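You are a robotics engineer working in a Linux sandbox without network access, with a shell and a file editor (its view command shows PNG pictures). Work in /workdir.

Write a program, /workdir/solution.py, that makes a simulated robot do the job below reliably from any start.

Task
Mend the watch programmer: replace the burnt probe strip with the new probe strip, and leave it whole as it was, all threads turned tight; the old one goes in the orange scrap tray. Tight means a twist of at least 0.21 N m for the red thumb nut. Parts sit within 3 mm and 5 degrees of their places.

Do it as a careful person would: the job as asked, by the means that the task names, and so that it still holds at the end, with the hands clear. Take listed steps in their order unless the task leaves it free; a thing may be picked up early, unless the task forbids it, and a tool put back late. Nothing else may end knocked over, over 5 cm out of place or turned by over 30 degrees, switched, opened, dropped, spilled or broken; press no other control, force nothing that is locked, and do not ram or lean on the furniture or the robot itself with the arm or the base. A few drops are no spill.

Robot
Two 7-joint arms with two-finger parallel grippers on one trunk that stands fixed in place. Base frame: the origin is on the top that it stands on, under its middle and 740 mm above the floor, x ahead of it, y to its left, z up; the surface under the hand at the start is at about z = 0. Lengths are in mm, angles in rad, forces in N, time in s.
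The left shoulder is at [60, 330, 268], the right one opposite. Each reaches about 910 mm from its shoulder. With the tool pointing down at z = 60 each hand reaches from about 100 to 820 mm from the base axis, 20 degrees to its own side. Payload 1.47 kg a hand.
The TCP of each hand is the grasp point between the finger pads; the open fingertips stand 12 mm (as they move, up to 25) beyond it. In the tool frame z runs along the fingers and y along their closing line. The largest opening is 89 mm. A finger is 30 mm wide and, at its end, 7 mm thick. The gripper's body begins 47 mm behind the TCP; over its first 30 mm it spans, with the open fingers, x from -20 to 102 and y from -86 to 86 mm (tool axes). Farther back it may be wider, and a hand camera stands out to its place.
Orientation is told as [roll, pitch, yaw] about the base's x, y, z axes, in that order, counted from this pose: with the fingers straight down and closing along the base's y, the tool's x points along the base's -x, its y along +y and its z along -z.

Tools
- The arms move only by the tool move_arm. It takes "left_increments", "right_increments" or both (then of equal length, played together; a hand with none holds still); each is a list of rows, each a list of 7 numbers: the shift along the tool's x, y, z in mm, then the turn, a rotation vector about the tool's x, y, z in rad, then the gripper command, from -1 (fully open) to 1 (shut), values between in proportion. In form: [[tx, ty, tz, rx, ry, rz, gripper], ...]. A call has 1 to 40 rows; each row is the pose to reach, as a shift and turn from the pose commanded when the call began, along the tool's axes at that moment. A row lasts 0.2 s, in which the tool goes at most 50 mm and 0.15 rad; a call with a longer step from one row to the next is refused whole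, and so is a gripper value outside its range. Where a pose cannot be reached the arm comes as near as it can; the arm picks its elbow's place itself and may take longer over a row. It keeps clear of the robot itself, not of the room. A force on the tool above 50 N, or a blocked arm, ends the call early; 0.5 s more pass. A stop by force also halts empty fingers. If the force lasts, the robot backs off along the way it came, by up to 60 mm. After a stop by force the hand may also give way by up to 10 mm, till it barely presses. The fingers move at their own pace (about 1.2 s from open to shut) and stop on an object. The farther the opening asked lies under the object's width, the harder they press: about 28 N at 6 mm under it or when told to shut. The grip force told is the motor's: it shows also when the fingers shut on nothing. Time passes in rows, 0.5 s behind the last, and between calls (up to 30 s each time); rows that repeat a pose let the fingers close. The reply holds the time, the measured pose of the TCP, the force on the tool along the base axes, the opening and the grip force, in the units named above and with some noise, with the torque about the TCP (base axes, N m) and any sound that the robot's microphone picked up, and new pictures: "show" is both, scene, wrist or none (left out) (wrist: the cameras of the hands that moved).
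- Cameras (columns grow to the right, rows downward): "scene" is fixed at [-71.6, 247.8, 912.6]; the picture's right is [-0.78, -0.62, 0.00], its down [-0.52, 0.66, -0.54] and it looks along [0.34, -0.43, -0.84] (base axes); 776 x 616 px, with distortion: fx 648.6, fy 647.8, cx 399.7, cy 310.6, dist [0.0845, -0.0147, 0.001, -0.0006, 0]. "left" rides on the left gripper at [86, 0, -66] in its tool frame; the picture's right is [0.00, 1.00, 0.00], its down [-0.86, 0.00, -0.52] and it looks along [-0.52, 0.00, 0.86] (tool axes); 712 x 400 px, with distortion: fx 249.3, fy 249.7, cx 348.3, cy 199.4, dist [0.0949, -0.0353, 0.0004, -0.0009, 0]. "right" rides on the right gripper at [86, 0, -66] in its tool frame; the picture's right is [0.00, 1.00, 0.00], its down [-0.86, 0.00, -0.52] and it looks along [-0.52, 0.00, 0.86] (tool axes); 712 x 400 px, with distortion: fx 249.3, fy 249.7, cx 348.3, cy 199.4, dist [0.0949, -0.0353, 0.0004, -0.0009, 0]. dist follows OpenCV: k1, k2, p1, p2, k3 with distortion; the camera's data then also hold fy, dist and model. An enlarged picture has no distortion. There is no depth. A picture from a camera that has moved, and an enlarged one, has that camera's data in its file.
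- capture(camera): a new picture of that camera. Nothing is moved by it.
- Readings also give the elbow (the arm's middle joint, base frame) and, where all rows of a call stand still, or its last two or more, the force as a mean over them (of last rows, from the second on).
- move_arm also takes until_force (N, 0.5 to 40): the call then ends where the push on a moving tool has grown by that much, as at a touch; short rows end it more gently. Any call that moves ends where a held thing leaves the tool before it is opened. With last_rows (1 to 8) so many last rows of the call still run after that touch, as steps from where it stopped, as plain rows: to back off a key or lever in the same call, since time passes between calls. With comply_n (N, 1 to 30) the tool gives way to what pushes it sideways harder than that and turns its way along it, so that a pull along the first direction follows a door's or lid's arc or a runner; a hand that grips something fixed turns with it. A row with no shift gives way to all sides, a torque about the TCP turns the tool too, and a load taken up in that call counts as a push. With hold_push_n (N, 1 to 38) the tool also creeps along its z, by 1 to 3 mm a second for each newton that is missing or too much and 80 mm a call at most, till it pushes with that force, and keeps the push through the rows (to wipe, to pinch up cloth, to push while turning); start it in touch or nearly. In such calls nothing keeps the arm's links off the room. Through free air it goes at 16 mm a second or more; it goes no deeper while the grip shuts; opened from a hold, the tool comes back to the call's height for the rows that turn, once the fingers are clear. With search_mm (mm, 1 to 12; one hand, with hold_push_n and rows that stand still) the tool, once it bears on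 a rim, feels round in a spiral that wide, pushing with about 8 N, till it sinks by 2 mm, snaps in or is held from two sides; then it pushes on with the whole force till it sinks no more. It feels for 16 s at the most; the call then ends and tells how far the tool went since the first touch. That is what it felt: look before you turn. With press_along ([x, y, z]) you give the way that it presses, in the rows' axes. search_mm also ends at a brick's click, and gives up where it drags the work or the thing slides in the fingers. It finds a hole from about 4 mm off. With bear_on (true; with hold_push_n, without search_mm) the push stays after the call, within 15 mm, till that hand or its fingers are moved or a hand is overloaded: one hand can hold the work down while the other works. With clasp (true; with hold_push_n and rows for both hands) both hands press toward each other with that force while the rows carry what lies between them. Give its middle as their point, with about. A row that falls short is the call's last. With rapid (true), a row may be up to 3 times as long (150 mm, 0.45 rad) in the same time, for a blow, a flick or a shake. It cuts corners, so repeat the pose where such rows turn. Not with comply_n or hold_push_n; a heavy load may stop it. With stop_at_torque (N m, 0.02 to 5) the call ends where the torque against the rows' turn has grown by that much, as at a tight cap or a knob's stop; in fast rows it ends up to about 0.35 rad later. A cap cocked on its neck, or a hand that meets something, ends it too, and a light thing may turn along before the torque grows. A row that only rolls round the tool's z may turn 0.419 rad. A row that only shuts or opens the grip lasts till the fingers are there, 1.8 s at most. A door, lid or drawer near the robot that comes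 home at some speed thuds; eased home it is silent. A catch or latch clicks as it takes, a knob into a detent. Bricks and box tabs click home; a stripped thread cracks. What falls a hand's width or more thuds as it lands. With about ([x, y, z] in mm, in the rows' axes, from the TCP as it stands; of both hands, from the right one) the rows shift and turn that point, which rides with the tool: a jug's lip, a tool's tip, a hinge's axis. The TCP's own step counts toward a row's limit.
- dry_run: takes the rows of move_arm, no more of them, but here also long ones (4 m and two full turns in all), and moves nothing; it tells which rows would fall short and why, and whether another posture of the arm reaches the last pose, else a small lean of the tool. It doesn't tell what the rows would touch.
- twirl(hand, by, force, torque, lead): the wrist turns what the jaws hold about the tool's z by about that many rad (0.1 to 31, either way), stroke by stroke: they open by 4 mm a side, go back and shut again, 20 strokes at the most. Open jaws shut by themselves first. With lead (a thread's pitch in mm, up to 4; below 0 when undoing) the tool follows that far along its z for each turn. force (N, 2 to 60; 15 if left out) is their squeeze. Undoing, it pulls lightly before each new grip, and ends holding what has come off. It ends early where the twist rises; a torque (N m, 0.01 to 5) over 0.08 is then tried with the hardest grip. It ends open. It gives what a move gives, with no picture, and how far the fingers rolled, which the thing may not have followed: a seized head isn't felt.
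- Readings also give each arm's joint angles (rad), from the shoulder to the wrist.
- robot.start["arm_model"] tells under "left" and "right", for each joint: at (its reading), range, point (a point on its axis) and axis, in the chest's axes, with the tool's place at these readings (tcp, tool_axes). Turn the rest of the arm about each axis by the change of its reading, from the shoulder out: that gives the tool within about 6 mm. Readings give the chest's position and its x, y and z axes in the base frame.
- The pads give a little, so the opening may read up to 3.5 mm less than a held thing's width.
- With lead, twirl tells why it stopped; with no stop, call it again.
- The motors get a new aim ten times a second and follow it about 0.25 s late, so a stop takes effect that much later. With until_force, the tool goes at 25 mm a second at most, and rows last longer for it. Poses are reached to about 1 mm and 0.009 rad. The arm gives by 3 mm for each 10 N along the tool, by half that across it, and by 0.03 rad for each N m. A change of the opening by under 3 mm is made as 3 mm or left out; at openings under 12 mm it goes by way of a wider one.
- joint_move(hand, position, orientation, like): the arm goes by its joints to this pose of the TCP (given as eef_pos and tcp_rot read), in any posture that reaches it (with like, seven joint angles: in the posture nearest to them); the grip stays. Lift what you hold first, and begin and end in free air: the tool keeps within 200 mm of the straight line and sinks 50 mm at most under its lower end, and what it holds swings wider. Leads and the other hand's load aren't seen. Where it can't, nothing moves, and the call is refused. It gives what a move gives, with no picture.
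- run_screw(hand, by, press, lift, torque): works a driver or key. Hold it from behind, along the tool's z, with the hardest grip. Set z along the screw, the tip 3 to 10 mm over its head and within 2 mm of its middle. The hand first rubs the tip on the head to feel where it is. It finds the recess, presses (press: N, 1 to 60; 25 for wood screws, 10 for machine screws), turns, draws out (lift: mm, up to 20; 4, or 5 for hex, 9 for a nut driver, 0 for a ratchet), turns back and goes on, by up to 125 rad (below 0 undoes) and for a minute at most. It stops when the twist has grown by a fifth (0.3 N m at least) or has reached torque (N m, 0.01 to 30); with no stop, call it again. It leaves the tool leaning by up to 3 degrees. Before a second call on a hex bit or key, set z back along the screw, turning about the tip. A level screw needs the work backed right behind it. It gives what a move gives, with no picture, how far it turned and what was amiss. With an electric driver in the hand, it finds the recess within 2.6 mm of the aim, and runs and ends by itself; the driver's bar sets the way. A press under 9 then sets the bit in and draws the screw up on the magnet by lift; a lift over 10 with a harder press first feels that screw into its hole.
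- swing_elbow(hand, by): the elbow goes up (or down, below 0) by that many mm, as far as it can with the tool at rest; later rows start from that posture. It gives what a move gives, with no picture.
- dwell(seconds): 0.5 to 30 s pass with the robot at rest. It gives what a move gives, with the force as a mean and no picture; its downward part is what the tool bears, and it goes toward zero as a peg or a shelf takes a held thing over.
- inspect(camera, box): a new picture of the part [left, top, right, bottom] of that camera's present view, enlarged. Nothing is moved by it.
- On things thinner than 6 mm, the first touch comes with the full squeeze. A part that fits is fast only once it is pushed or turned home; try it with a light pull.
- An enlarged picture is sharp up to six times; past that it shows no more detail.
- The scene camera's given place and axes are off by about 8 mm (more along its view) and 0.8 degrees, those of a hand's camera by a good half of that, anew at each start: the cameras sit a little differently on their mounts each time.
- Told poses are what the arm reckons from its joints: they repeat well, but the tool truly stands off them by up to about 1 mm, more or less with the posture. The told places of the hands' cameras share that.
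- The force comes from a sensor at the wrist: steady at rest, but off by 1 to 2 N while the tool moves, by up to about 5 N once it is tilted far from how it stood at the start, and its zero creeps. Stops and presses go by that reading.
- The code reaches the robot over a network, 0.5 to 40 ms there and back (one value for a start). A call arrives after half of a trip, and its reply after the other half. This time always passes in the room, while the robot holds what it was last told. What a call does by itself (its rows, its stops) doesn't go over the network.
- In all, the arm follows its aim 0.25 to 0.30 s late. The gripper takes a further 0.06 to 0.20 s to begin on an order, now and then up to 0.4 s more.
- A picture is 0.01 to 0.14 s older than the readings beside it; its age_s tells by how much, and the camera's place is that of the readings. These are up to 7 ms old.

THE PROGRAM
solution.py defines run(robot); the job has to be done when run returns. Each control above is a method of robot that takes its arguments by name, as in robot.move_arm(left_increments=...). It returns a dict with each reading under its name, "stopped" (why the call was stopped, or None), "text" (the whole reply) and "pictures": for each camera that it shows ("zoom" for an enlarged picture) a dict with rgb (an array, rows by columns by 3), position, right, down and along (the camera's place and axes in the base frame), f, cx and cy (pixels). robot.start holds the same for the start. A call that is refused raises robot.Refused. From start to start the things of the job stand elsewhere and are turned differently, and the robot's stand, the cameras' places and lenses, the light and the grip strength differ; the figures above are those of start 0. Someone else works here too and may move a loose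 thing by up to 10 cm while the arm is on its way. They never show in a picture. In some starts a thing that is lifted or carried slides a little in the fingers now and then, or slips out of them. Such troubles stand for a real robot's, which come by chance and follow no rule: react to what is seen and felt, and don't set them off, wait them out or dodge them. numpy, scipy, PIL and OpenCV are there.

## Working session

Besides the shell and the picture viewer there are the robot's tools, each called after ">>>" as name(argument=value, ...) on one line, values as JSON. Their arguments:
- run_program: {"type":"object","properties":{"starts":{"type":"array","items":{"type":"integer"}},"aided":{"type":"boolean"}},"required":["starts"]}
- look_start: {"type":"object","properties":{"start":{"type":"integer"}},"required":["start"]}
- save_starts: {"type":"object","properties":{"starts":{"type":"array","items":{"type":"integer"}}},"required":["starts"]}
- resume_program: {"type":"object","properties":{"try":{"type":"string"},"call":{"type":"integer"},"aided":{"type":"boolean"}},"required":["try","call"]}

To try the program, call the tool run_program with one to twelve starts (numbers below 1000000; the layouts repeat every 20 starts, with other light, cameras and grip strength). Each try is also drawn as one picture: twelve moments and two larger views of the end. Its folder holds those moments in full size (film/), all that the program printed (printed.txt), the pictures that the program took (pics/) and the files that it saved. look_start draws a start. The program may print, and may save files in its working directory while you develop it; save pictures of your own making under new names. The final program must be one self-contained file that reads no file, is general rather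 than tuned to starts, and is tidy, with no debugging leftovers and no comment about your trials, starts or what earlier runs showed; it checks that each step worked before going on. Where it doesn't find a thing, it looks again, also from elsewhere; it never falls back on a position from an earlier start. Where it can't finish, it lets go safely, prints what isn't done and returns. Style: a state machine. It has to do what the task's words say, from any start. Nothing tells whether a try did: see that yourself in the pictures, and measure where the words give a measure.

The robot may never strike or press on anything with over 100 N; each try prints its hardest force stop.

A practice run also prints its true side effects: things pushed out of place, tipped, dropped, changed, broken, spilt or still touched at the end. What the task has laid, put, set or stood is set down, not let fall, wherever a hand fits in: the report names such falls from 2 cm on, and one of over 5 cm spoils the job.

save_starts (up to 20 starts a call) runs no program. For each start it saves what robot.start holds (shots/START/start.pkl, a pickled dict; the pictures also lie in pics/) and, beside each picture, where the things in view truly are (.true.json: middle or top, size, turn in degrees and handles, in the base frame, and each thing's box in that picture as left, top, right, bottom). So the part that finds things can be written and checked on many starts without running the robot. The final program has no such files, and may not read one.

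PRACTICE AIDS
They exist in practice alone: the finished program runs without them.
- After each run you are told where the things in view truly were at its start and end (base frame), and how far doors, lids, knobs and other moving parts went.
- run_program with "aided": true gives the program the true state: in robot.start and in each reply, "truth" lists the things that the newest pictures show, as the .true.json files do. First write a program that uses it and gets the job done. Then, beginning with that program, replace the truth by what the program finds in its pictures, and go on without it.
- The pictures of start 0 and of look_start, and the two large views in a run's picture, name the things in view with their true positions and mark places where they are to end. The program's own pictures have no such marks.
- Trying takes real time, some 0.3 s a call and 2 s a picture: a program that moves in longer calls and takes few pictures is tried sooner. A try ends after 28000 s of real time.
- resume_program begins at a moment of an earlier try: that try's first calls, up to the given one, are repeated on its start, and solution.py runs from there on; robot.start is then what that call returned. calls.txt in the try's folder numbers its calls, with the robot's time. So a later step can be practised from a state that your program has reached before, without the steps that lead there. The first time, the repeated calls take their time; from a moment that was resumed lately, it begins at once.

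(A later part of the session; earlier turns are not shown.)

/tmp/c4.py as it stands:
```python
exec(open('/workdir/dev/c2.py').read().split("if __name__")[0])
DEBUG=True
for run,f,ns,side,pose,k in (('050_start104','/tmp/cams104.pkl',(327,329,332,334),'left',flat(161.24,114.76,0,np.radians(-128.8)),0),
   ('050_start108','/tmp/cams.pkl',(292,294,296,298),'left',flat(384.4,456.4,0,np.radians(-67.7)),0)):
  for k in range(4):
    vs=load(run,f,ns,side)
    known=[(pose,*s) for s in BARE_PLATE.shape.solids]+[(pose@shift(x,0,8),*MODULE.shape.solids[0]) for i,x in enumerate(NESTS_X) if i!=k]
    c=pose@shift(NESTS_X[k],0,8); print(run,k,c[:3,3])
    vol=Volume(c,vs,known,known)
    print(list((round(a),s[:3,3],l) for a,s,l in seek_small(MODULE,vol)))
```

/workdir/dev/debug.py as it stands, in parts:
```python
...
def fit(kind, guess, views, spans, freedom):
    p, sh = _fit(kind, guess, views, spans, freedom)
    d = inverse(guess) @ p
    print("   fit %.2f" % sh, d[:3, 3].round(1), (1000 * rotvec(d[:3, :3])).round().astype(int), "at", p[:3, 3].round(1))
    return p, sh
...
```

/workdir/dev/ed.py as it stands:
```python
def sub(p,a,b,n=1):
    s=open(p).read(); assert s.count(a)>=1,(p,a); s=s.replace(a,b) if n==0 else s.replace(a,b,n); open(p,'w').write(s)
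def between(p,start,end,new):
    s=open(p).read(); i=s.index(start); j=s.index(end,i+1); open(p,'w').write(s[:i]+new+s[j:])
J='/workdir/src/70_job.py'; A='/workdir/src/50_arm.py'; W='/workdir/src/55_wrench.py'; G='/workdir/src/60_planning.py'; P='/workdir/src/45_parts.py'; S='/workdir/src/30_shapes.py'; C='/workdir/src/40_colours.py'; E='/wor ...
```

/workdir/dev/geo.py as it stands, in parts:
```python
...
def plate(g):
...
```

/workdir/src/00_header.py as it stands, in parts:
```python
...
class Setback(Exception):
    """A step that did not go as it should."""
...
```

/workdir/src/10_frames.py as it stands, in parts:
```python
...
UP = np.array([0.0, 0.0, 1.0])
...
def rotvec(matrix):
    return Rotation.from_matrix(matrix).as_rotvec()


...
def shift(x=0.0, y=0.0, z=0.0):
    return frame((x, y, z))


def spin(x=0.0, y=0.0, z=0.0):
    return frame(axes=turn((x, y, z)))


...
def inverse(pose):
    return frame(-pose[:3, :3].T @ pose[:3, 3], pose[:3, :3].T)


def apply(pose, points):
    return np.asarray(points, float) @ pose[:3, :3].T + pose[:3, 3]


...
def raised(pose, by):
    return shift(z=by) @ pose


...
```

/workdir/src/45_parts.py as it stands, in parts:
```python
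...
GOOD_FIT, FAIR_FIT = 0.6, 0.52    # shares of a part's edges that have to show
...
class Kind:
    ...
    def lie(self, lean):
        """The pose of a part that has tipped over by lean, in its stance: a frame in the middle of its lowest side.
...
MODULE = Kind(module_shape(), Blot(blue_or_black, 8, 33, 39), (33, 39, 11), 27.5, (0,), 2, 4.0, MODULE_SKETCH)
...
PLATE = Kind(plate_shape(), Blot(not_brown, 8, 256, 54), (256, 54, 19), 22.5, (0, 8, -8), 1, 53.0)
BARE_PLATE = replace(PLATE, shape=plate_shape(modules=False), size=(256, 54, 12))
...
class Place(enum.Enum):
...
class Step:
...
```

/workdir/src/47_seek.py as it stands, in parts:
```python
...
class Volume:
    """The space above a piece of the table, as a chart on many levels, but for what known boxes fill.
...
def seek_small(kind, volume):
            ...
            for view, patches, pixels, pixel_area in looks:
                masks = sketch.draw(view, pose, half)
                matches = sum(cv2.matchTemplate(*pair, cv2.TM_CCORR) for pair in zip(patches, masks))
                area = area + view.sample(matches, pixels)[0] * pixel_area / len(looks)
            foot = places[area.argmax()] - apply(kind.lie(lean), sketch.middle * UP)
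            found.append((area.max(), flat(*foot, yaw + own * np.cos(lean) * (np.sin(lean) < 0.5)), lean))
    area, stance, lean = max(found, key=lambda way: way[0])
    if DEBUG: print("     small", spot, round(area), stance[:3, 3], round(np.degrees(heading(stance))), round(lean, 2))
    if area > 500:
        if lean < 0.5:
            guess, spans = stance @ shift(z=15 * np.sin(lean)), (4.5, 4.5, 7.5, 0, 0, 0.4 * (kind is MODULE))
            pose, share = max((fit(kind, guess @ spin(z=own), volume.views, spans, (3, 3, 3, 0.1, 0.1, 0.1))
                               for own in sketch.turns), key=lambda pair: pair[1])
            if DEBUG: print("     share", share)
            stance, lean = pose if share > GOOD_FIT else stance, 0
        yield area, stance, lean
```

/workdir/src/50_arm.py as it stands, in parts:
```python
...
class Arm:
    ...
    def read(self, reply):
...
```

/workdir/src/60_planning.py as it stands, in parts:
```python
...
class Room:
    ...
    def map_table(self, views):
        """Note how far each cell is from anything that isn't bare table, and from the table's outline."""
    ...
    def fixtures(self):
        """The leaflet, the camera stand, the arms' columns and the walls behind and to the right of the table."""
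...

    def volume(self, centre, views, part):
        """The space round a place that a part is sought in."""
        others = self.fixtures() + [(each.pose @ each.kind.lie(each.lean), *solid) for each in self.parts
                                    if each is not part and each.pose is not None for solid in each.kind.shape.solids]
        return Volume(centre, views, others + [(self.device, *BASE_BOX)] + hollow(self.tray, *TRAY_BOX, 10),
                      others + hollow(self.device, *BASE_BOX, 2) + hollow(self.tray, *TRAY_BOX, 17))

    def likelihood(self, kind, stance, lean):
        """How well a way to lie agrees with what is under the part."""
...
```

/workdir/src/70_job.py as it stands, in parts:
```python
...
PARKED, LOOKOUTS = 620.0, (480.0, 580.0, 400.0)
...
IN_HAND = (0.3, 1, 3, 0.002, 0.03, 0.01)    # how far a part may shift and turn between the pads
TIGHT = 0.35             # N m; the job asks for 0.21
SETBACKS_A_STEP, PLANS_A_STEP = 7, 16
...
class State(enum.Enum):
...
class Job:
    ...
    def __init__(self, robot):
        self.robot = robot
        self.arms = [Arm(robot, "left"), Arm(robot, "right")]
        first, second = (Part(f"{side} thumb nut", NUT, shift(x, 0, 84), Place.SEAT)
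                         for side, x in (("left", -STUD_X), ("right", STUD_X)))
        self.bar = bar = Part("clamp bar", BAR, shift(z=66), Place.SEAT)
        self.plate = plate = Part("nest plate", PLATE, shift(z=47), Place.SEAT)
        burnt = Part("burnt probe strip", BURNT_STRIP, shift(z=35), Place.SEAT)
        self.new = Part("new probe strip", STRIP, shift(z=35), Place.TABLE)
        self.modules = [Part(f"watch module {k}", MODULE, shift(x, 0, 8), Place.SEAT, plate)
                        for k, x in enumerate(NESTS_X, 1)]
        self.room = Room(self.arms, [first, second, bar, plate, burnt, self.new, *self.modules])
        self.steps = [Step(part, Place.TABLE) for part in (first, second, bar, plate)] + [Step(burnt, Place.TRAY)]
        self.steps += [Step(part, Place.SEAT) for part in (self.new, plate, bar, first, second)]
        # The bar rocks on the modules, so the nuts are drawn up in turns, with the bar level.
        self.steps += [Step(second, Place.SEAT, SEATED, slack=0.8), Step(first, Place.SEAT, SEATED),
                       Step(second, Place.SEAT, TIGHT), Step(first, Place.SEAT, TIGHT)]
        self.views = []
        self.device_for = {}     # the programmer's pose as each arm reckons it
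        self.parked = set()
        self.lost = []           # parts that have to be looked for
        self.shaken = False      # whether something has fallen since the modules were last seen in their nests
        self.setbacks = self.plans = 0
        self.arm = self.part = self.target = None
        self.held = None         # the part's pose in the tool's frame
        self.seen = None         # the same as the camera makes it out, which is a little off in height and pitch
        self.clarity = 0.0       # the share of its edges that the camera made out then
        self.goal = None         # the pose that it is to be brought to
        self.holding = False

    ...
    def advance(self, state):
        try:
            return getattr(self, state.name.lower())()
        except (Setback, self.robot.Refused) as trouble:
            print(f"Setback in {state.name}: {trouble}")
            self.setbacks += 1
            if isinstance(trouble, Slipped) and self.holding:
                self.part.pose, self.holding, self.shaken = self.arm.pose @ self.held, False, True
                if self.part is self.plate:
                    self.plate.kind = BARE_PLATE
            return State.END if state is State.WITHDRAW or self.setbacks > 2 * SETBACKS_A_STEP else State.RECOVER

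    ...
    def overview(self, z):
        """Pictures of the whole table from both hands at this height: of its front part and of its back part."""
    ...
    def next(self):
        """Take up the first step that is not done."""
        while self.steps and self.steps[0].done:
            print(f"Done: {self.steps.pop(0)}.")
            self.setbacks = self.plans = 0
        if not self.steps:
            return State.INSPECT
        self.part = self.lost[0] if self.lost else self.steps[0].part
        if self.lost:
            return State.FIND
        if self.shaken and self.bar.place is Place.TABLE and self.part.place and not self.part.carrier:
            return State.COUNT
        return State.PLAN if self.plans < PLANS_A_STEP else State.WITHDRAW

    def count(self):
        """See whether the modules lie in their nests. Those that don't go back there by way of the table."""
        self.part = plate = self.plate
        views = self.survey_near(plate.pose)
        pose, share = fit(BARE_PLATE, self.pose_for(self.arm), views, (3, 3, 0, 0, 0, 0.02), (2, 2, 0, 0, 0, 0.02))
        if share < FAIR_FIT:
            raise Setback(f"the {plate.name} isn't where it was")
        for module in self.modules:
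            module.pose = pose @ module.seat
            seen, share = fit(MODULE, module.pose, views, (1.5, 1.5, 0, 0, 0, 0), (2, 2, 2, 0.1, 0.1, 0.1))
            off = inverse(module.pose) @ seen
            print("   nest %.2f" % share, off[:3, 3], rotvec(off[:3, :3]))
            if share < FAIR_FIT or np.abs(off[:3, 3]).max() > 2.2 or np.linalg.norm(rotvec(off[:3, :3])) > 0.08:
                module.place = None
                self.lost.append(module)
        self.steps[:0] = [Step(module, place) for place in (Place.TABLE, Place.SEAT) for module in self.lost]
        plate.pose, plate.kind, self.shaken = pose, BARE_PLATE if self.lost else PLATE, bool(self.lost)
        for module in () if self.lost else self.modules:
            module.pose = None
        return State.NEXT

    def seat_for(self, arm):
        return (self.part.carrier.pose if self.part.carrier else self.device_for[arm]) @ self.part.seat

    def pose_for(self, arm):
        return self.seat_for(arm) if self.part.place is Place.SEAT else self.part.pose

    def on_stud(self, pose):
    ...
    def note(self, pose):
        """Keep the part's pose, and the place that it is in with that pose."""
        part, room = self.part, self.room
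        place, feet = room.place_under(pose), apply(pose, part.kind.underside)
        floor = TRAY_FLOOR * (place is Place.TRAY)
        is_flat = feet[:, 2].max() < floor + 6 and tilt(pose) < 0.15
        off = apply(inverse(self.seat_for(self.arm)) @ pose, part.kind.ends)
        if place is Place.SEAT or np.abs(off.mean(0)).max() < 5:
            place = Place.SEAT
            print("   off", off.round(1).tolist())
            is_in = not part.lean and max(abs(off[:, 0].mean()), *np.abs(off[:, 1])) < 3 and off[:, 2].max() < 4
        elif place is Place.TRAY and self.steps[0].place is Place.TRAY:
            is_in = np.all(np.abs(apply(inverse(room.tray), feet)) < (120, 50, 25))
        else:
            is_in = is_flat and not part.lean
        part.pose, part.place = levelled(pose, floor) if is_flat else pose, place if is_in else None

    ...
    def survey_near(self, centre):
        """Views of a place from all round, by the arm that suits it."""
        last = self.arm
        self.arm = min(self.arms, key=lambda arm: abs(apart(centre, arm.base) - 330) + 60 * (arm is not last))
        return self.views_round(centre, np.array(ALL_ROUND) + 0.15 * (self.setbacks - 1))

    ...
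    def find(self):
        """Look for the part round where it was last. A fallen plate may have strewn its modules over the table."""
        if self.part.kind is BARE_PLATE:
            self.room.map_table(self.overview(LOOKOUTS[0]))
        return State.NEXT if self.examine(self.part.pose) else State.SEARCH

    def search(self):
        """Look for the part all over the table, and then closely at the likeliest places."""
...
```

View /workdir/m0.png

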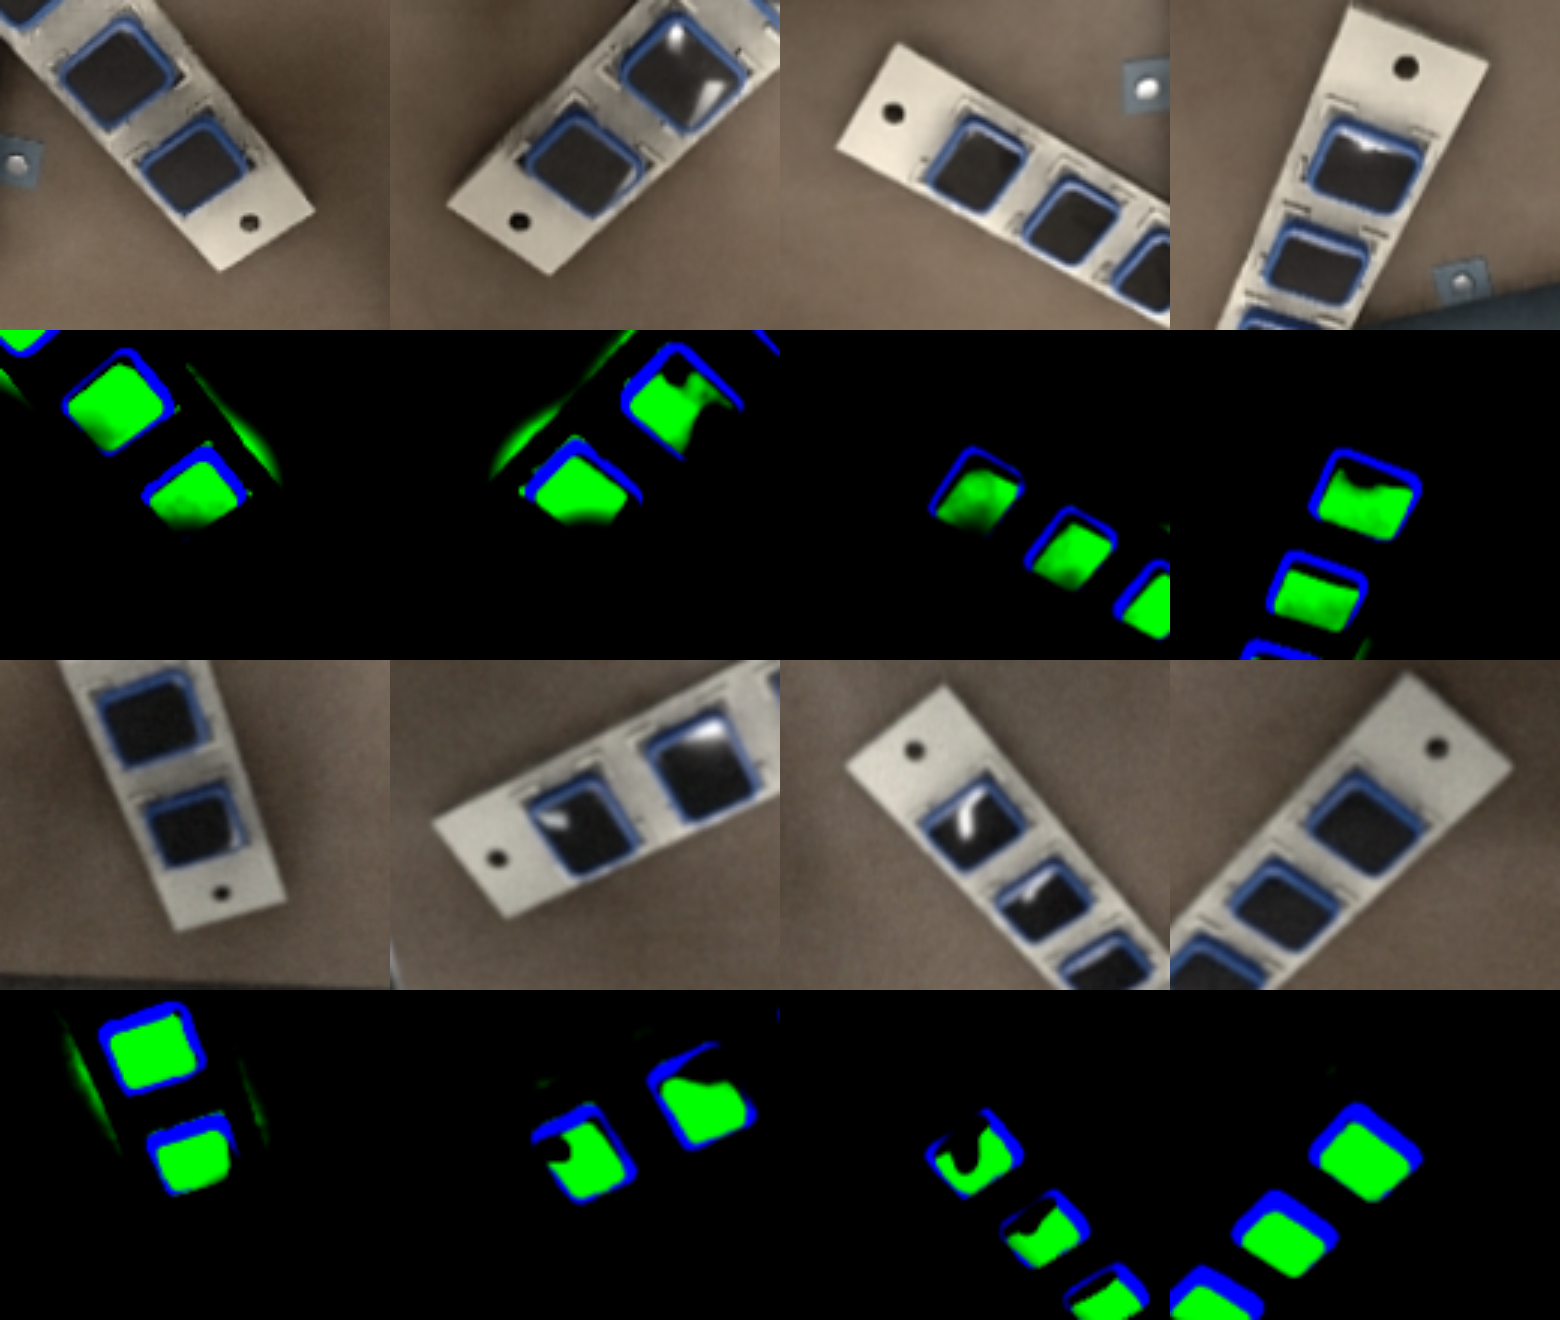

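```bash
cd /workdir && cat > /tmp/e1.py <<'EOF'
exec(open('/workdir/dev/ed.py').read())
K='/workdir/src/47_seek.py'
between(K,'    if area > 500:\n','        yield area, stance, lean','''    if area > 200 and lean < (2.0 if kind is MODULE else 0.5):    # glare on a display makes its module look tipped
        guess = stance @ shift(*apply(kind.lie(lean), sketch.middle * UP) - sketch.middle * UP)
        spans, freedom = (4.5, 4.5, 7.5, 0, 0, 0.4 * (kind is MODULE)), (3, 3, 3, 0.1, 0.1, 0.1)
        pose, share = max((fit(kind, guess @ spin(z=own), volume.views, spans, freedom) for own in sketch.turns),
                          key=lambda pair: pair[1])
        if DEBUG: print("     share", share)
        if share > GOOD_FIT:
            yield area + 1000, pose, 0
    if area > 500:
''')
sub(K,'        yield area, stance, lean','        yield area, stance, lean * (lean > 0.5)')
between(J,'    def count(self):','    def seat_for','''    def count(self):
        """See whether the modules lie in their nests. Those that don't go back there by way of the table."""
        self.part = plate = self.plate
        views = self.survey_near(plate.pose)
        pose, share = fit(BARE_PLATE, self.pose_for(self.arm), views, (3, 3, 0, 0, 0, 0.02), (2, 2, 0, 0, 0, 0.02))
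        if share < 0.45:
            raise Setback(f"the {plate.name} isn't where it was")
        self.counts_due -= 1
        for module in self.modules:
            nest = pose @ module.seat
            seen, share = fit(MODULE, raised(nest, 1), views, (4.5, 4.5, 1.5, 0, 0, 0.15), (2, 2, 1.5, 0.1, 0.1, 0.1))
            off = inverse(nest) @ seen
            print("   nest %.2f" % share, off[:3, 3], rotvec(off[:3, :3]))
            is_in = share > FAIR_FIT and np.all(np.abs(np.r_[off[:3, 3], rotvec(off[:3, :3])]) < NEST_PLAY)
            module.place = Place.SEAT if is_in or not self.counts_due else None
            module.pose = nest if module.place else seen if share > GOOD_FIT else None
        astray = [module for module in self.modules if not module.place]
        self.lost = [module for module in astray if module.pose is None]
        self.steps[:0] = [Step(module, place) for place in (Place.TABLE, Place.SEAT) for module in astray]
        plate.pose, plate.kind = pose, BARE_PLATE if astray else PLATE
        if not astray:
            self.counts_due = 0
            for module in self.modules:
                module.pose = None
        return State.NEXT

''')
sub(J,"        self.shaken = False      # whether something has fallen since the modules were last seen in their nests\n",
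      "        self.counts_due = 0      # after a fall, how often the modules are checked at the most\n")
sub(J,"self.part.pose, self.holding, self.shaken = self.arm.pose @ self.held, False, True","self.part.pose, self.holding, self.counts_due = self.arm.pose @ self.held, False, 3")
sub(J,"if self.shaken and self.bar.place","if self.counts_due and self.bar.place")
sub(J,"TIGHT = 0.35 ","NEST_PLAY = (2.7, 2.7, 3.6, 0.1, 0.1, 0.1)  # how far off a module in its nest may seem\nTIGHT = 0.35 ")
sub(J,'''            self.room.map_table(self.overview(LOOKOUTS[0]))
''','''            self.room.map_table(self.overview(LOOKOUTS[0]))
        if self.part.pose is None:
            self.part.pose = self.seat_for(self.arm)
''')
between(G,'    def volume(self','        return Volume(','''    def volume(self, centre, views, part):
        """The space round a place that a part is sought in. Others of its kind are hidden from the views."""
        bodies = [(each.pose @ each.kind.lie(each.lean), each.kind) for each in self.parts
                  if each is not part and each.pose is not None]
        for view in views:
            view.blinds += [(pose, *kind.box) for pose, kind in bodies if kind is part.kind]
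        others = self.fixtures() + [(pose, *solid) for pose, kind in bodies for solid in kind.shape.solids]
''')
EOF
python3 /tmp/e1.py && grep -n "shaken" src/* dev/debug.py dev/drop.py dev/res.sh; python3 dev/lint.py; python3 /tmp/c4.py; cat dev/drop.py dev/res.sh build.sh dev/sm.sh dev/dr.sh
```

```text
050_start104 0 [208.24 173.21   8.  ]
     small [208.24 169.21  24.  ] 328 [209.74 173.71  -2.  ] -131 1.57
     share 0.9258928571428571
[(1328, array([208.66, 172.44,  11.21]), 0)]
050_start104 1 [176.91 134.24   8.  ]
     small [178.91 134.24  24.  ] 463 [178.91 134.24  -1.35] -172 0.79
     share 0.9375
[(1463, array([176.62, 134.41,  10.86]), 0)]
050_start104 2 [145.57  95.28   8.  ]
     small [147.57  97.28  24.  ] 345 [147.57  97.28   3.22] -169 1.37
     share 0.80625
[(1345, array([144.85,  95.84,   9.75]), 0)]
050_start104 3 [114.24  56.31   8.  ]
     small [116.24  56.31  24.  ] 512 [114.74  56.31   0.15] -125 0.79
     share 0.7587301587301587
[(1512, array([115.84,  57.72,  11.24]), 0), (512, array([114.74,  56.31,   0.15]), np.float64(0.7853981633974483))]
050_start108 0 [355.94 525.79   8.  ]
     small [355.94 523.79  24.  ] 572 [355.94 526.79   1.82] -100 0.59
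     share 0.8116071428571429
[(1572, array([355.85, 526.09,  10.83]), 0), (572, array([355.94, 526.79,   1.82]), np.float64(0.5890486225480862))]
050_start108 1 [374.91 479.53   8.  ]
     small [374.91 479.53  24.  ] 673 [374.91 481.03   3.32] -80 0.59
     share 0.7830357142857143
[(1673, array([375.29, 480.82,  10.58]), 0), (673, array([374.91, 481.03,   3.32]), np.float64(0.5890486225480862))]
050_start108 2 [393.89 433.27   8.  ]
     small [391.89 435.27  24.  ] 592 [393.39 435.27   3.32] -100 0.59
     share 0.74375
[(1592, array([394.35, 434.54,   9.66]), 0), (592, array([393.39, 435.27,   3.32]), np.float64(0.5890486225480862))]
050_start108 3 [412.86 387.01   8.  ]
     small [412.86 391.01  24.  ] 850 [414.36 389.51   3.32] -80 0.59
     share 0.7987977369165489
[(1850, array([413.02, 388.05,   9.45]), 0), (850, array([414.36, 389.51,   3.32]), np.float64(0.5890486225480862))]

# ---- practice only: let go of the part somewhere on a carry, to exercise the recovery
import random
DROP_CHANCE = 0.4
DROP_ONLY = None
_follow, _travel, _examine = Arm.follow, Job.travel, Job.examine
_armed = {}
def travel(self, goal):
    if "rng" not in _armed: _armed.update(rng=random.Random(int(abs(self.room.device[0, 3] * 1e4)) + SEED), seen=set())
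    key = len(self.steps)
    if self.holding and self.clarity and key not in _armed["seen"] and sys._getframe(1).f_code.co_name in ("bring",):
        _armed["seen"].add(key)
        if _armed["rng"].random() < DROP_CHANCE and (DROP_ONLY is None or self.part.kind in DROP_ONLY): _armed["job"] = self
    _travel(self, goal)
def follow(self, poses, openings=None, **stops):
    job = _armed.pop("job", None)
    if job is None: return _follow(self, poses, openings, **stops)
    k = _armed["rng"].randrange(len(poses) - 1)
    _follow(self, poses[:k + 2], ([self.opening] * k + [self.width + 8] * 2))
    print("SUMMARY drop", job.part.name, "to", job.target.name, "row", k, "of", len(poses), "foot", (inverse(job.room.device) @ poses[k] @ job.held)[:3, 3].round())
    raise Slipped("let go")
def examine(self, centre, first=True):
    ok = _examine(self, centre, first)
    if not first: return ok
    p = self.part; c = apply(p.pose @ p.kind.lie(p.lean), (0, 0, p.kind.size[2] / 2))
    t = true_of(self, tname(p), c)
    print("SUMMARY exam", ok, p.place and p.place.name, "lean %.1f tilt %.2f" % (p.lean, tilt(p.pose)), c.round(), t and (t["centre"], t["tilt"]))
    return ok
import sys
SEED = 0
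Arm.follow, Job.travel, Job.examine = follow, travel, examine
#!/bin/bash
# dev/res.sh "RUN:CALL RUN:CALL" [python lines...]: build for a resume; cuts down the state files for that
cd /workdir; python3 - "$1" > /tmp/res.py <<'PY'
import sys,pickle,os
out=[]
for a in sys.argv[1].split():
    r,c=a.split(':'); c=int(c); d=f'/workdir/runs/cut/{r}_{c}'
    if not os.path.exists(d+'/states.pkl'):
        os.makedirs(d,exist_ok=True); s=pickle.load(open(f'/workdir/runs/{r}/states.pkl','rb'))
        pickle.dump({-1:s.get(-1,{}),c:s[c]},open(d+'/states.pkl','wb'))
    out.append((f'cut/{r}_{c}',c))
print('RESUME=%r'%out)
PY
shift; for l in "$@"; do echo "$l" >> /tmp/res.py; done
echo "DROP_CHANCE=0" > /tmp/nodrop.py
./build.sh dev/debug.py dev/drop.py /tmp/nodrop.py dev/old.py /tmp/res.py
#!/bin/bash
# without arguments: the clean program; with arguments: development build with these files appended
cd /workdir
if [ $# -eq 0 ]; then cat src/*.py | grep -v 'print("   \|^DEBUG = ' > solution.py; else cat src/*.py "$@" > solution.py; fi
python3 -m py_compile solution.py
#!/bin/bash
# summary of runs: dev/sm.sh 027
for d in /workdir/runs/$1_start*; do echo "== $(basename $d)"; grep -E "Setback|MOVED|sound|Traceback|Error|SUMMARY|left the tool|passed its limit|doesn't look" $d/log.txt | cut -c1-${2:-130} | head -${3:-14}; done
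#!/bin/bash
# drop summary
for d in /workdir/runs/$1_start${2:-*}; do echo "== $(basename $d)"; grep -E "Setback|MOVED|Traceback|Error|SUMMARY|left the tool|passed its limit" $d/log.txt | grep -v "let go" | sed 's/SUMMARY //; s/Setback in /! /; s/thumb nut/nut/g; s/probe //g; s/\. / /g; s/\.\]/]/g; s/\.0\b//g; s/  */ /g' | cut -c1-105 | uniq -c | sed 's/^ *1 //' | head -${3:-24}; done
```

```bash
cd /workdir && cat > /tmp/e1.py <<'EOF'
exec(open('/workdir/dev/ed.py').read())
K='/workdir/src/47_seek.py'
sub(K,"            yield area + 1000, pose, 0\n","            yield area, pose, 0\n            return\n")
sub(J,"NEST_PLAY = (2.7, 2.7, 3.6, 0.1, 0.1, 0.1)  #","NEST_PLAY = (2.7, 2.7, 6, 0.1, 0.1, 0.1)    #")
sub(J,"""            is_in = not part.lean and max(abs(off[:, 0].mean()), *np.abs(off[:, 1])) < 3 and off[:, 2].max() < 4
""","""            is_low = off[:, 2].max() < (NEST_PLAY[2] if part.carrier else 4)
            is_in = is_low and not part.lean and max(abs(off[:, 0].mean()), *np.abs(off[:, 1])) < 3
""")
EOF
python3 /tmp/e1.py; cat dev/old.py; python3 dev/lint.py; ./build.sh dev/debug.py
```

```text
def prepare(job, state):
    """Bring a state of run 035 or before up to date."""
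    if not hasattr(job, "modules"):
        names = {p.name: p for p in job.room.parts}
        job.bar, job.plate = names["clamp bar"], names["nest plate"]
        job.modules = [Part(f"watch module {k}", MODULE, shift(x, 0, 8), Place.SEAT, job.plate) for k, x in enumerate(NESTS_X, 1)]
        job.room.parts += job.modules
        job.lost, job.shaken = [], True
        if job.part is job.plate: job.plate.kind = BARE_PLATE
        for arm in job.arms: arm.is_wound_up = False; arm.beyond = []
    job.room.walls = [(job.room.device, low, np.add(low, 4000), 0) for low in ((620, -2000, -2000), (-2000, 400, -2000))]
    job.setbacks = min(job.setbacks, 1); job.plans = 0
    return globals().get("START_AT", state)
```

>>> run_program(starts=[110,111,112,113,114,115,116,117,118,119])

```text
start 110: the program ran to its end; ended at 894 s after 525 calls; force stops 0; side effects: none; picture: runs/052_start110/film.png
truly, at the start (base frame, mm): new probe strip middle [229.0, 327.0, 10.0], turned 146.0 degrees; nest plate middle [230.0, -55.0, 53.0], turned -90.0 degrees; clamp bar middle [230.0, -55.0, 75.0], turned -90.0 degrees; blue watch module middle [230.0, 20.0, 60.0], turned -90.0 degrees; blue watch module middle [230.0, -30.0, 60.0], turned -90.0 degrees; blue watch module middle [230.0, -80.0, 60.0], turned -90.0 degrees; blue watch module middle [230.0, -130.0, 60.0], turned -90.0 degrees; red thumb nut middle [230.0, 60.0, 93.0], turned -90.0 degrees; red thumb nut middle [230.0, -170.0, 93.0], turned -90.0 degrees; orange scrap tray top [280.0, -375.0, 4.0], turned -90.0 degrees; leaflet middle [497.0, -102.0, 133.0], turned -94.0 degrees; orange scrap tray middle [280.0, -375.0, 17.0], turned -90.0 degrees
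truly, at the end (base frame, mm): nest plate middle [230.0, -54.0, 53.0], turned -90.0 degrees; clamp bar middle [231.0, -54.0, 75.0], turned -90.0 degrees; blue watch module middle [230.0, 21.0, 60.0], turned -90.0 degrees; blue watch module middle [230.0, -30.0, 60.0], turned -90.0 degrees; blue watch module middle [231.0, -79.0, 60.0], turned -90.0 degrees; blue watch module middle [231.0, -129.0, 60.0], turned -90.0 degrees; red thumb nut middle [230.0, 60.0, 93.0], turned -158.0 degrees; red thumb nut middle [230.0, -170.0, 93.0], turned 105.0 degrees; burnt probe strip middle [280.0, -374.0, 14.0], turned -90.0 degrees; orange scrap tray top [280.0, -375.0, 4.0], turned -90.0 degrees
SUMMARY calls 525 clock 894 MB 183 left []

start 111: the program ran to its end; ended at 854 s after 504 calls; force stops 0; side effects: none; picture: runs/052_start111/film.png
truly, at the start (base frame, mm): new probe strip middle [191.0, 206.0, 10.0], turned 161.0 degrees; nest plate middle [308.0, -53.0, 53.0], turned -45.0 degrees; clamp bar middle [308.0, -53.0, 75.0], turned -45.0 degrees; blue watch module middle [255.0, 0.0, 60.0], turned -45.0 degrees; blue watch module middle [290.0, -35.0, 60.0], turned -45.0 degrees; blue watch module middle [325.0, -71.0, 60.0], turned -45.0 degrees; blue watch module middle [361.0, -106.0, 60.0], turned -45.0 degrees; red thumb nut middle [226.0, 28.0, 93.0], turned -45.0 degrees; red thumb nut middle [389.0, -134.0, 93.0], turned -45.0 degrees; orange scrap tray top [569.0, -244.0, 4.0], turned -45.0 degrees; leaflet middle [465.0, 181.0, 133.0], turned -45.0 degrees; orange scrap tray middle [569.0, -244.0, 17.0], turned -45.0 degrees
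truly, at the end (base frame, mm): nest plate middle [308.0, -53.0, 53.0], turned -45.0 degrees; clamp bar middle [308.0, -53.0, 75.0], turned -45.0 degrees; blue watch module middle [254.0, 0.0, 60.0], turned -45.0 degrees; blue watch module middle [290.0, -35.0, 60.0], turned -45.0 degrees; blue watch module middle [325.0, -71.0, 60.0], turned -45.0 degrees; blue watch module middle [361.0, -106.0, 60.0], turned -45.0 degrees; red thumb nut middle [226.0, 28.0, 93.0], turned -111.0 degrees; red thumb nut middle [389.0, -134.0, 93.0], turned -149.0 degrees; burnt probe strip middle [568.0, -242.0, 14.0], turned -45.0 degrees; orange scrap tray top [569.0, -244.0, 4.0], turned -45.0 degrees
SUMMARY calls 504 clock 854 MB 185 left []

start 112: the program ran to its end; ended at 933 s after 542 calls; force stops 0; side effects: none; picture: runs/052_start112/film.png
truly, at the start (base frame, mm): new probe strip middle [345.0, 96.0, 10.0], turned 152.0 degrees; nest plate middle [330.0, -155.0, 53.0], turned -90.0 degrees; clamp bar middle [330.0, -155.0, 75.0], turned -90.0 degrees; blue watch module middle [330.0, -80.0, 60.0], turned -90.0 degrees; blue watch module middle [330.0, -130.0, 60.0], turned -90.0 degrees; blue watch module middle [330.0, -180.0, 60.0], turned -90.0 degrees; blue watch module middle [330.0, -230.0, 60.0], turned -90.0 degrees; red thumb nut middle [330.0, -40.0, 93.0], turned -90.0 degrees; red thumb nut middle [330.0, -270.0, 93.0], turned -90.0 degrees; orange scrap tray top [380.0, -475.0, 4.0], turned -90.0 degrees; orange scrap tray middle [380.0, -475.0, 17.0], turned -90.0 degrees; leaflet middle [587.0, -157.0, 133.0], turned -90.0 degrees
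truly, at the end (base frame, mm): nest plate middle [330.0, -154.0, 53.0], turned -90.0 degrees; clamp bar middle [331.0, -154.0, 75.0], turned -90.0 degrees; blue watch module middle [331.0, -79.0, 60.0], turned -90.0 degrees; blue watch module middle [331.0, -129.0, 60.0], turned -90.0 degrees; blue watch module middle [331.0, -179.0, 60.0], turned -90.0 degrees; blue watch module middle [331.0, -229.0, 60.0], turned -90.0 degrees; red thumb nut middle [330.0, -40.0, 93.0], turned -151.0 degrees; red thumb nut middle [330.0, -270.0, 93.0], turned -154.0 degrees; burnt probe strip middle [378.0, -473.0, 14.0], turned -90.0 degrees; orange scrap tray top [380.0, -475.0, 4.0], turned -90.0 degrees
Setback in CARRY: it slipped out of the right hand
SUMMARY calls 542 clock 933 MB 189 left []

start 113: the program ran to its end; ended at 908 s after 535 calls; force stops 0; side effects: none; picture: runs/052_start113/film.png
truly, at the start (base frame, mm): new probe strip middle [222.0, 23.0, 10.0], turned 123.0 degrees; nest plate middle [230.0, -205.0, 53.0], turned -90.0 degrees; clamp bar middle [230.0, -205.0, 75.0], turned -90.0 degrees; blue watch module middle [230.0, -130.0, 60.0], turned -90.0 degrees; blue watch module middle [230.0, -180.0, 60.0], turned -90.0 degrees; blue watch module middle [230.0, -230.0, 60.0], turned -90.0 degrees; blue watch module middle [230.0, -280.0, 60.0], turned -90.0 degrees; red thumb nut middle [230.0, -90.0, 93.0], turned -90.0 degrees; red thumb nut middle [230.0, -320.0, 93.0], turned -90.0 degrees; orange scrap tray top [280.0, -525.0, 4.0], turned -90.0 degrees; leaflet middle [497.0, -229.0, 133.0], turned -94.0 degrees; orange scrap tray middle [280.0, -525.0, 17.0], turned -90.0 degrees
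truly, at the end (base frame, mm): new probe strip middle [231.0, -204.0, 45.0], turned 90.0 degrees; nest plate middle [230.0, -204.0, 53.0], turned -90.0 degrees; clamp bar middle [231.0, -204.0, 75.0], turned -90.0 degrees; blue watch module middle [230.0, -128.0, 60.0], turned -90.0 degrees; blue watch module middle [230.0, -178.0, 60.0], turned -90.0 degrees; blue watch module middle [230.0, -229.0, 60.0], turned -90.0 degrees; blue watch module middle [230.0, -279.0, 60.0], turned -90.0 degrees; red thumb nut middle [230.0, -90.0, 93.0], turned -95.0 degrees; red thumb nut middle [230.0, -320.0, 93.0], turned 177.0 degrees; burnt probe strip middle [277.0, -524.0, 14.0], turned -91.0 degrees; orange scrap tray top [280.0, -525.0, 4.0], turned -90.0 degrees
SUMMARY calls 535 clock 908 MB 182 left []

start 114: the program ran to its end; ended at 982 s after 544 calls; force stops 0; side effects: none; picture: runs/052_start114/film.png
truly, at the start (base frame, mm): new probe strip middle [114.0, 71.0, 10.0], turned 106.0 degrees; nest plate middle [230.0, -205.0, 53.0], turned -90.0 degrees; clamp bar middle [230.0, -205.0, 75.0], turned -90.0 degrees; blue watch module middle [230.0, -130.0, 60.0], turned -90.0 degrees; blue watch module middle [230.0, -180.0, 60.0], turned -90.0 degrees; blue watch module middle [230.0, -230.0, 60.0], turned -90.0 degrees; blue watch module middle [230.0, -280.0, 60.0], turned -90.0 degrees; red thumb nut middle [230.0, -90.0, 93.0], turned -90.0 degrees; red thumb nut middle [230.0, -320.0, 93.0], turned -90.0 degrees; orange scrap tray top [280.0, -525.0, 4.0], turned -90.0 degrees; orange scrap tray middle [280.0, -525.0, 17.0], turned -90.0 degrees; leaflet middle [464.0, -145.0, 133.0], turned -85.0 degrees
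truly, at the end (base frame, mm): new probe strip middle [230.0, -205.0, 45.0], turned 90.0 degrees; nest plate middle [230.0, -205.0, 53.0], turned -90.0 degrees; clamp bar middle [230.0, -206.0, 75.0], turned 90.0 degrees; blue watch module middle [229.0, -130.0, 60.0], turned -90.0 degrees; blue watch module middle [229.0, -180.0, 60.0], turned -90.0 degrees; blue watch module middle [229.0, -230.0, 60.0], turned -90.0 degrees; blue watch module middle [229.0, -280.0, 60.0], turned -90.0 degrees; red thumb nut middle [230.0, -90.0, 93.0], turned 58.0 degrees; red thumb nut middle [230.0, -320.0, 93.0], turned -66.0 degrees; burnt probe strip middle [280.0, -523.0, 14.0], turned -90.0 degrees; orange scrap tray top [280.0, -525.0, 4.0], turned -90.0 degrees
Setback in CARRY: it slipped out of the right hand
SUMMARY calls 544 clock 982 MB 252 left []

start 115: the program ran to its end; ended at 999 s after 591 calls; force stops 0; side effects: none; picture: runs/052_start115/film.png
truly, at the start (base frame, mm): new probe strip middle [212.0, 197.0, 10.0], turned -109.0 degrees; nest plate middle [280.0, -105.0, 53.0], turned -90.0 degrees; clamp bar middle [280.0, -105.0, 75.0], turned -90.0 degrees; blue watch module middle [280.0, -30.0, 60.0], turned -90.0 degrees; blue watch module middle [280.0, -80.0, 60.0], turned -90.0 degrees; blue watch module middle [280.0, -130.0, 60.0], turned -90.0 degrees; blue watch module middle [280.0, -180.0, 60.0], turned -90.0 degrees; red thumb nut middle [280.0, 10.0, 93.0], turned -90.0 degrees; red thumb nut middle [280.0, -220.0, 93.0], turned -90.0 degrees; orange scrap tray top [330.0, -425.0, 4.0], turned -90.0 degrees; leaflet middle [483.0, -51.0, 133.0], turned -81.0 degrees; orange scrap tray middle [330.0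, -425.0, 17.0], turned -90.0 degrees
truly, at the end (base frame, mm): nest plate middle [280.0, -104.0, 53.0], turned -90.0 degrees; clamp bar middle [281.0, -104.0, 75.0], turned -90.0 degrees; blue watch module middle [281.0, -29.0, 60.0], turned -90.0 degrees; blue watch module middle [280.0, -79.0, 60.0], turned -90.0 degrees; blue watch module middle [280.0, -129.0, 60.0], turned -90.0 degrees; blue watch module middle [280.0, -179.0, 60.0], turned -90.0 degrees; red thumb nut middle [280.0, 10.0, 93.0], turned -152.0 degrees; red thumb nut middle [280.0, -220.0, 93.0], turned -165.0 degrees; burnt probe strip middle [331.0, -424.0, 14.0], turned -90.0 degrees; orange scrap tray top [330.0, -425.0, 4.0], turned -90.0 degrees
Setback in SIGHT: the right thumb nut isn't where it was
SUMMARY calls 591 clock 998 MB 189 left []

start 116: the program ran to its end; ended at 1061 s after 587 calls; force stops 0; side effects: none; picture: runs/052_start116/film.png
truly, at the start (base frame, mm): new probe strip middle [323.0, 112.0, 10.0], turned 110.0 degrees; nest plate middle [280.0, -155.0, 53.0], turned -90.0 degrees; clamp bar middle [280.0, -155.0, 75.0], turned -90.0 degrees; blue watch module middle [280.0, -80.0, 60.0], turned -90.0 degrees; blue watch module middle [280.0, -130.0, 60.0], turned -90.0 degrees; blue watch module middle [280.0, -180.0, 60.0], turned -90.0 degrees; blue watch module middle [280.0, -230.0, 60.0], turned -90.0 degrees; red thumb nut middle [280.0, -40.0, 93.0], turned -90.0 degrees; red thumb nut middle [280.0, -270.0, 93.0], turned -90.0 degrees; orange scrap tray top [330.0, -475.0, 4.0], turned -90.0 degrees; leaflet middle [533.0, -96.0, 133.0], turned -86.0 degrees; orange scrap tray middle [330.0, -475.0, 17.0],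 turned -90.0 degrees
truly, at the end (base frame, mm): nest plate middle [281.0, -155.0, 53.0], turned -90.0 degrees; clamp bar middle [280.0, -155.0, 75.0], turned -90.0 degrees; blue watch module middle [281.0, -80.0, 60.0], turned -90.0 degrees; blue watch module middle [281.0, -130.0, 60.0], turned -90.0 degrees; blue watch module middle [281.0, -180.0, 60.0], turned -90.0 degrees; blue watch module middle [281.0, -230.0, 60.0], turned -90.0 degrees; red thumb nut middle [280.0, -40.0, 93.0], turned 158.0 degrees; red thumb nut middle [280.0, -270.0, 93.0], turned 41.0 degrees; burnt probe strip middle [331.0, -473.0, 14.0], turned -90.0 degrees; orange scrap tray top [330.0, -475.0, 4.0], turned -90.0 degrees
Setback in SIGHT: the right thumb nut isn't where it was
SUMMARY calls 587 clock 1061 MB 219 left []

start 117: the program ran to its end; ended at 876 s after 518 calls; force stops 0; side effects: none; picture: runs/052_start117/film.png
truly, at the start (base frame, mm): new probe strip middle [189.0, 244.0, 10.0], turned -101.0 degrees; nest plate middle [330.0, 45.0, 53.0], turned -90.0 degrees; clamp bar middle [330.0, 45.0, 75.0], turned -90.0 degrees; blue watch module middle [330.0, 120.0, 60.0], turned -90.0 degrees; blue watch module middle [330.0, 70.0, 60.0], turned -90.0 degrees; blue watch module middle [330.0, 20.0, 60.0], turned -90.0 degrees; blue watch module middle [330.0, -30.0, 60.0], turned -90.0 degrees; red thumb nut middle [330.0, 160.0, 93.0], turned -90.0 degrees; red thumb nut middle [330.0, -70.0, 93.0], turned -90.0 degrees; orange scrap tray top [380.0, -275.0, 4.0], turned -90.0 degrees; leaflet middle [583.0, 65.0, 133.0], turned -99.0 degrees; orange scrap tray middle [380.0, -275.0, 17.0], turned -90.0 degrees
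truly, at the end (base frame, mm): nest plate middle [330.0, 45.0, 53.0], turned -90.0 degrees; clamp bar middle [331.0, 45.0, 75.0], turned -90.0 degrees; blue watch module middle [330.0, 120.0, 60.0], turned -90.0 degrees; blue watch module middle [330.0, 70.0, 60.0], turned -90.0 degrees; blue watch module middle [330.0, 20.0, 60.0], turned -90.0 degrees; blue watch module middle [330.0, -30.0, 60.0], turned -90.0 degrees; red thumb nut middle [330.0, 160.0, 93.0], turned -161.0 degrees; red thumb nut middle [330.0, -70.0, 93.0], turned 162.0 degrees; burnt probe strip middle [381.0, -275.0, 14.0], turned -90.0 degrees; orange scrap tray top [380.0, -275.0, 4.0], turned -90.0 degrees
SUMMARY calls 518 clock 876 MB 182 left []

start 118: the program ran to its end; ended at 879 s after 509 calls; force stops 0; side effects: none; picture: runs/052_start118/film.png
truly, at the start (base frame, mm): new probe strip middle [219.0, 303.0, 10.0], turned -135.0 degrees; nest plate middle [330.0, 45.0, 53.0], turned -90.0 degrees; clamp bar middle [330.0, 45.0, 75.0], turned -90.0 degrees; blue watch module middle [330.0, 120.0, 60.0], turned -90.0 degrees; blue watch module middle [330.0, 70.0, 60.0], turned -90.0 degrees; blue watch module middle [330.0, 20.0, 60.0], turned -90.0 degrees; blue watch module middle [330.0, -30.0, 60.0], turned -90.0 degrees; red thumb nut middle [330.0, 160.0, 93.0], turned -90.0 degrees; red thumb nut middle [330.0, -70.0, 93.0], turned -90.0 degrees; orange scrap tray top [380.0, -275.0, 4.0], turned -90.0 degrees; leaflet middle [493.0, 93.0, 133.0], turned -92.0 degrees; orange scrap tray middle [380.0, -275.0, 17.0], turned -90.0 degrees
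truly, at the end (base frame, mm): nest plate middle [330.0, 46.0, 53.0], turned -90.0 degrees; clamp bar middle [330.0, 46.0, 75.0], turned -90.0 degrees; blue watch module middle [330.0, 121.0, 60.0], turned -90.0 degrees; blue watch module middle [330.0, 71.0, 60.0], turned -90.0 degrees; blue watch module middle [330.0, 21.0, 60.0], turned -90.0 degrees; blue watch module middle [330.0, -29.0, 60.0], turned -90.0 degrees; red thumb nut middle [330.0, 160.0, 93.0], turned -169.0 degrees; red thumb nut middle [330.0, -70.0, 93.0], turned -107.0 degrees; burnt probe strip middle [379.0, -275.0, 14.0], turned -90.0 degrees; orange scrap tray top [380.0, -275.0, 4.0], turned -90.0 degrees
SUMMARY calls 509 clock 879 MB 182 left []

start 119: the program ran to its end; ended at 928 s after 517 calls; force stops 0; side effects: none; picture: runs/052_start119/film.png
truly, at the start (base frame, mm): new probe strip middle [218.0, 273.0, 10.0], turned -58.0 degrees; nest plate middle [343.0, -18.0, 53.0], turned -45.0 degrees; clamp bar middle [343.0, -18.0, 75.0], turned -45.0 degrees; blue watch module middle [290.0, 35.0, 60.0], turned -45.0 degrees; blue watch module middle [325.0, 0.0, 60.0], turned -45.0 degrees; blue watch module middle [361.0, -35.0, 60.0], turned -45.0 degrees; blue watch module middle [396.0, -71.0, 60.0], turned -45.0 degrees; red thumb nut middle [262.0, 64.0, 93.0], turned -45.0 degrees; red thumb nut middle [424.0, -99.0, 93.0], turned -45.0 degrees; orange scrap tray top [605.0, -209.0, 4.0], turned -45.0 degrees; leaflet middle [542.0, 101.0, 133.0], turned -44.0 degrees; orange scrap tray middle [605.0, -209.0, 17.0], turned -45.0 degrees
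truly, at the end (base frame, mm): nest plate middle [343.0, -18.0, 53.0], turned -45.0 degrees; clamp bar middle [344.0, -18.0, 75.0], turned -45.0 degrees; blue watch module middle [290.0, 35.0, 60.0], turned -45.0 degrees; blue watch module middle [326.0, 0.0, 60.0], turned -45.0 degrees; blue watch module middle [361.0, -36.0, 60.0], turned -45.0 degrees; blue watch module middle [396.0, -71.0, 60.0], turned -45.0 degrees; red thumb nut middle [262.0, 64.0, 94.0], turned -105.0 degrees; red thumb nut middle [424.0, -99.0, 93.0], turned -173.0 degrees; burnt probe strip middle [601.0, -210.0, 14.0], turned -46.0 degrees; orange scrap tray top [605.0, -209.0, 4.0], turned -45.0 degrees
SUMMARY calls 517 clock 928 MB 183 left []
```

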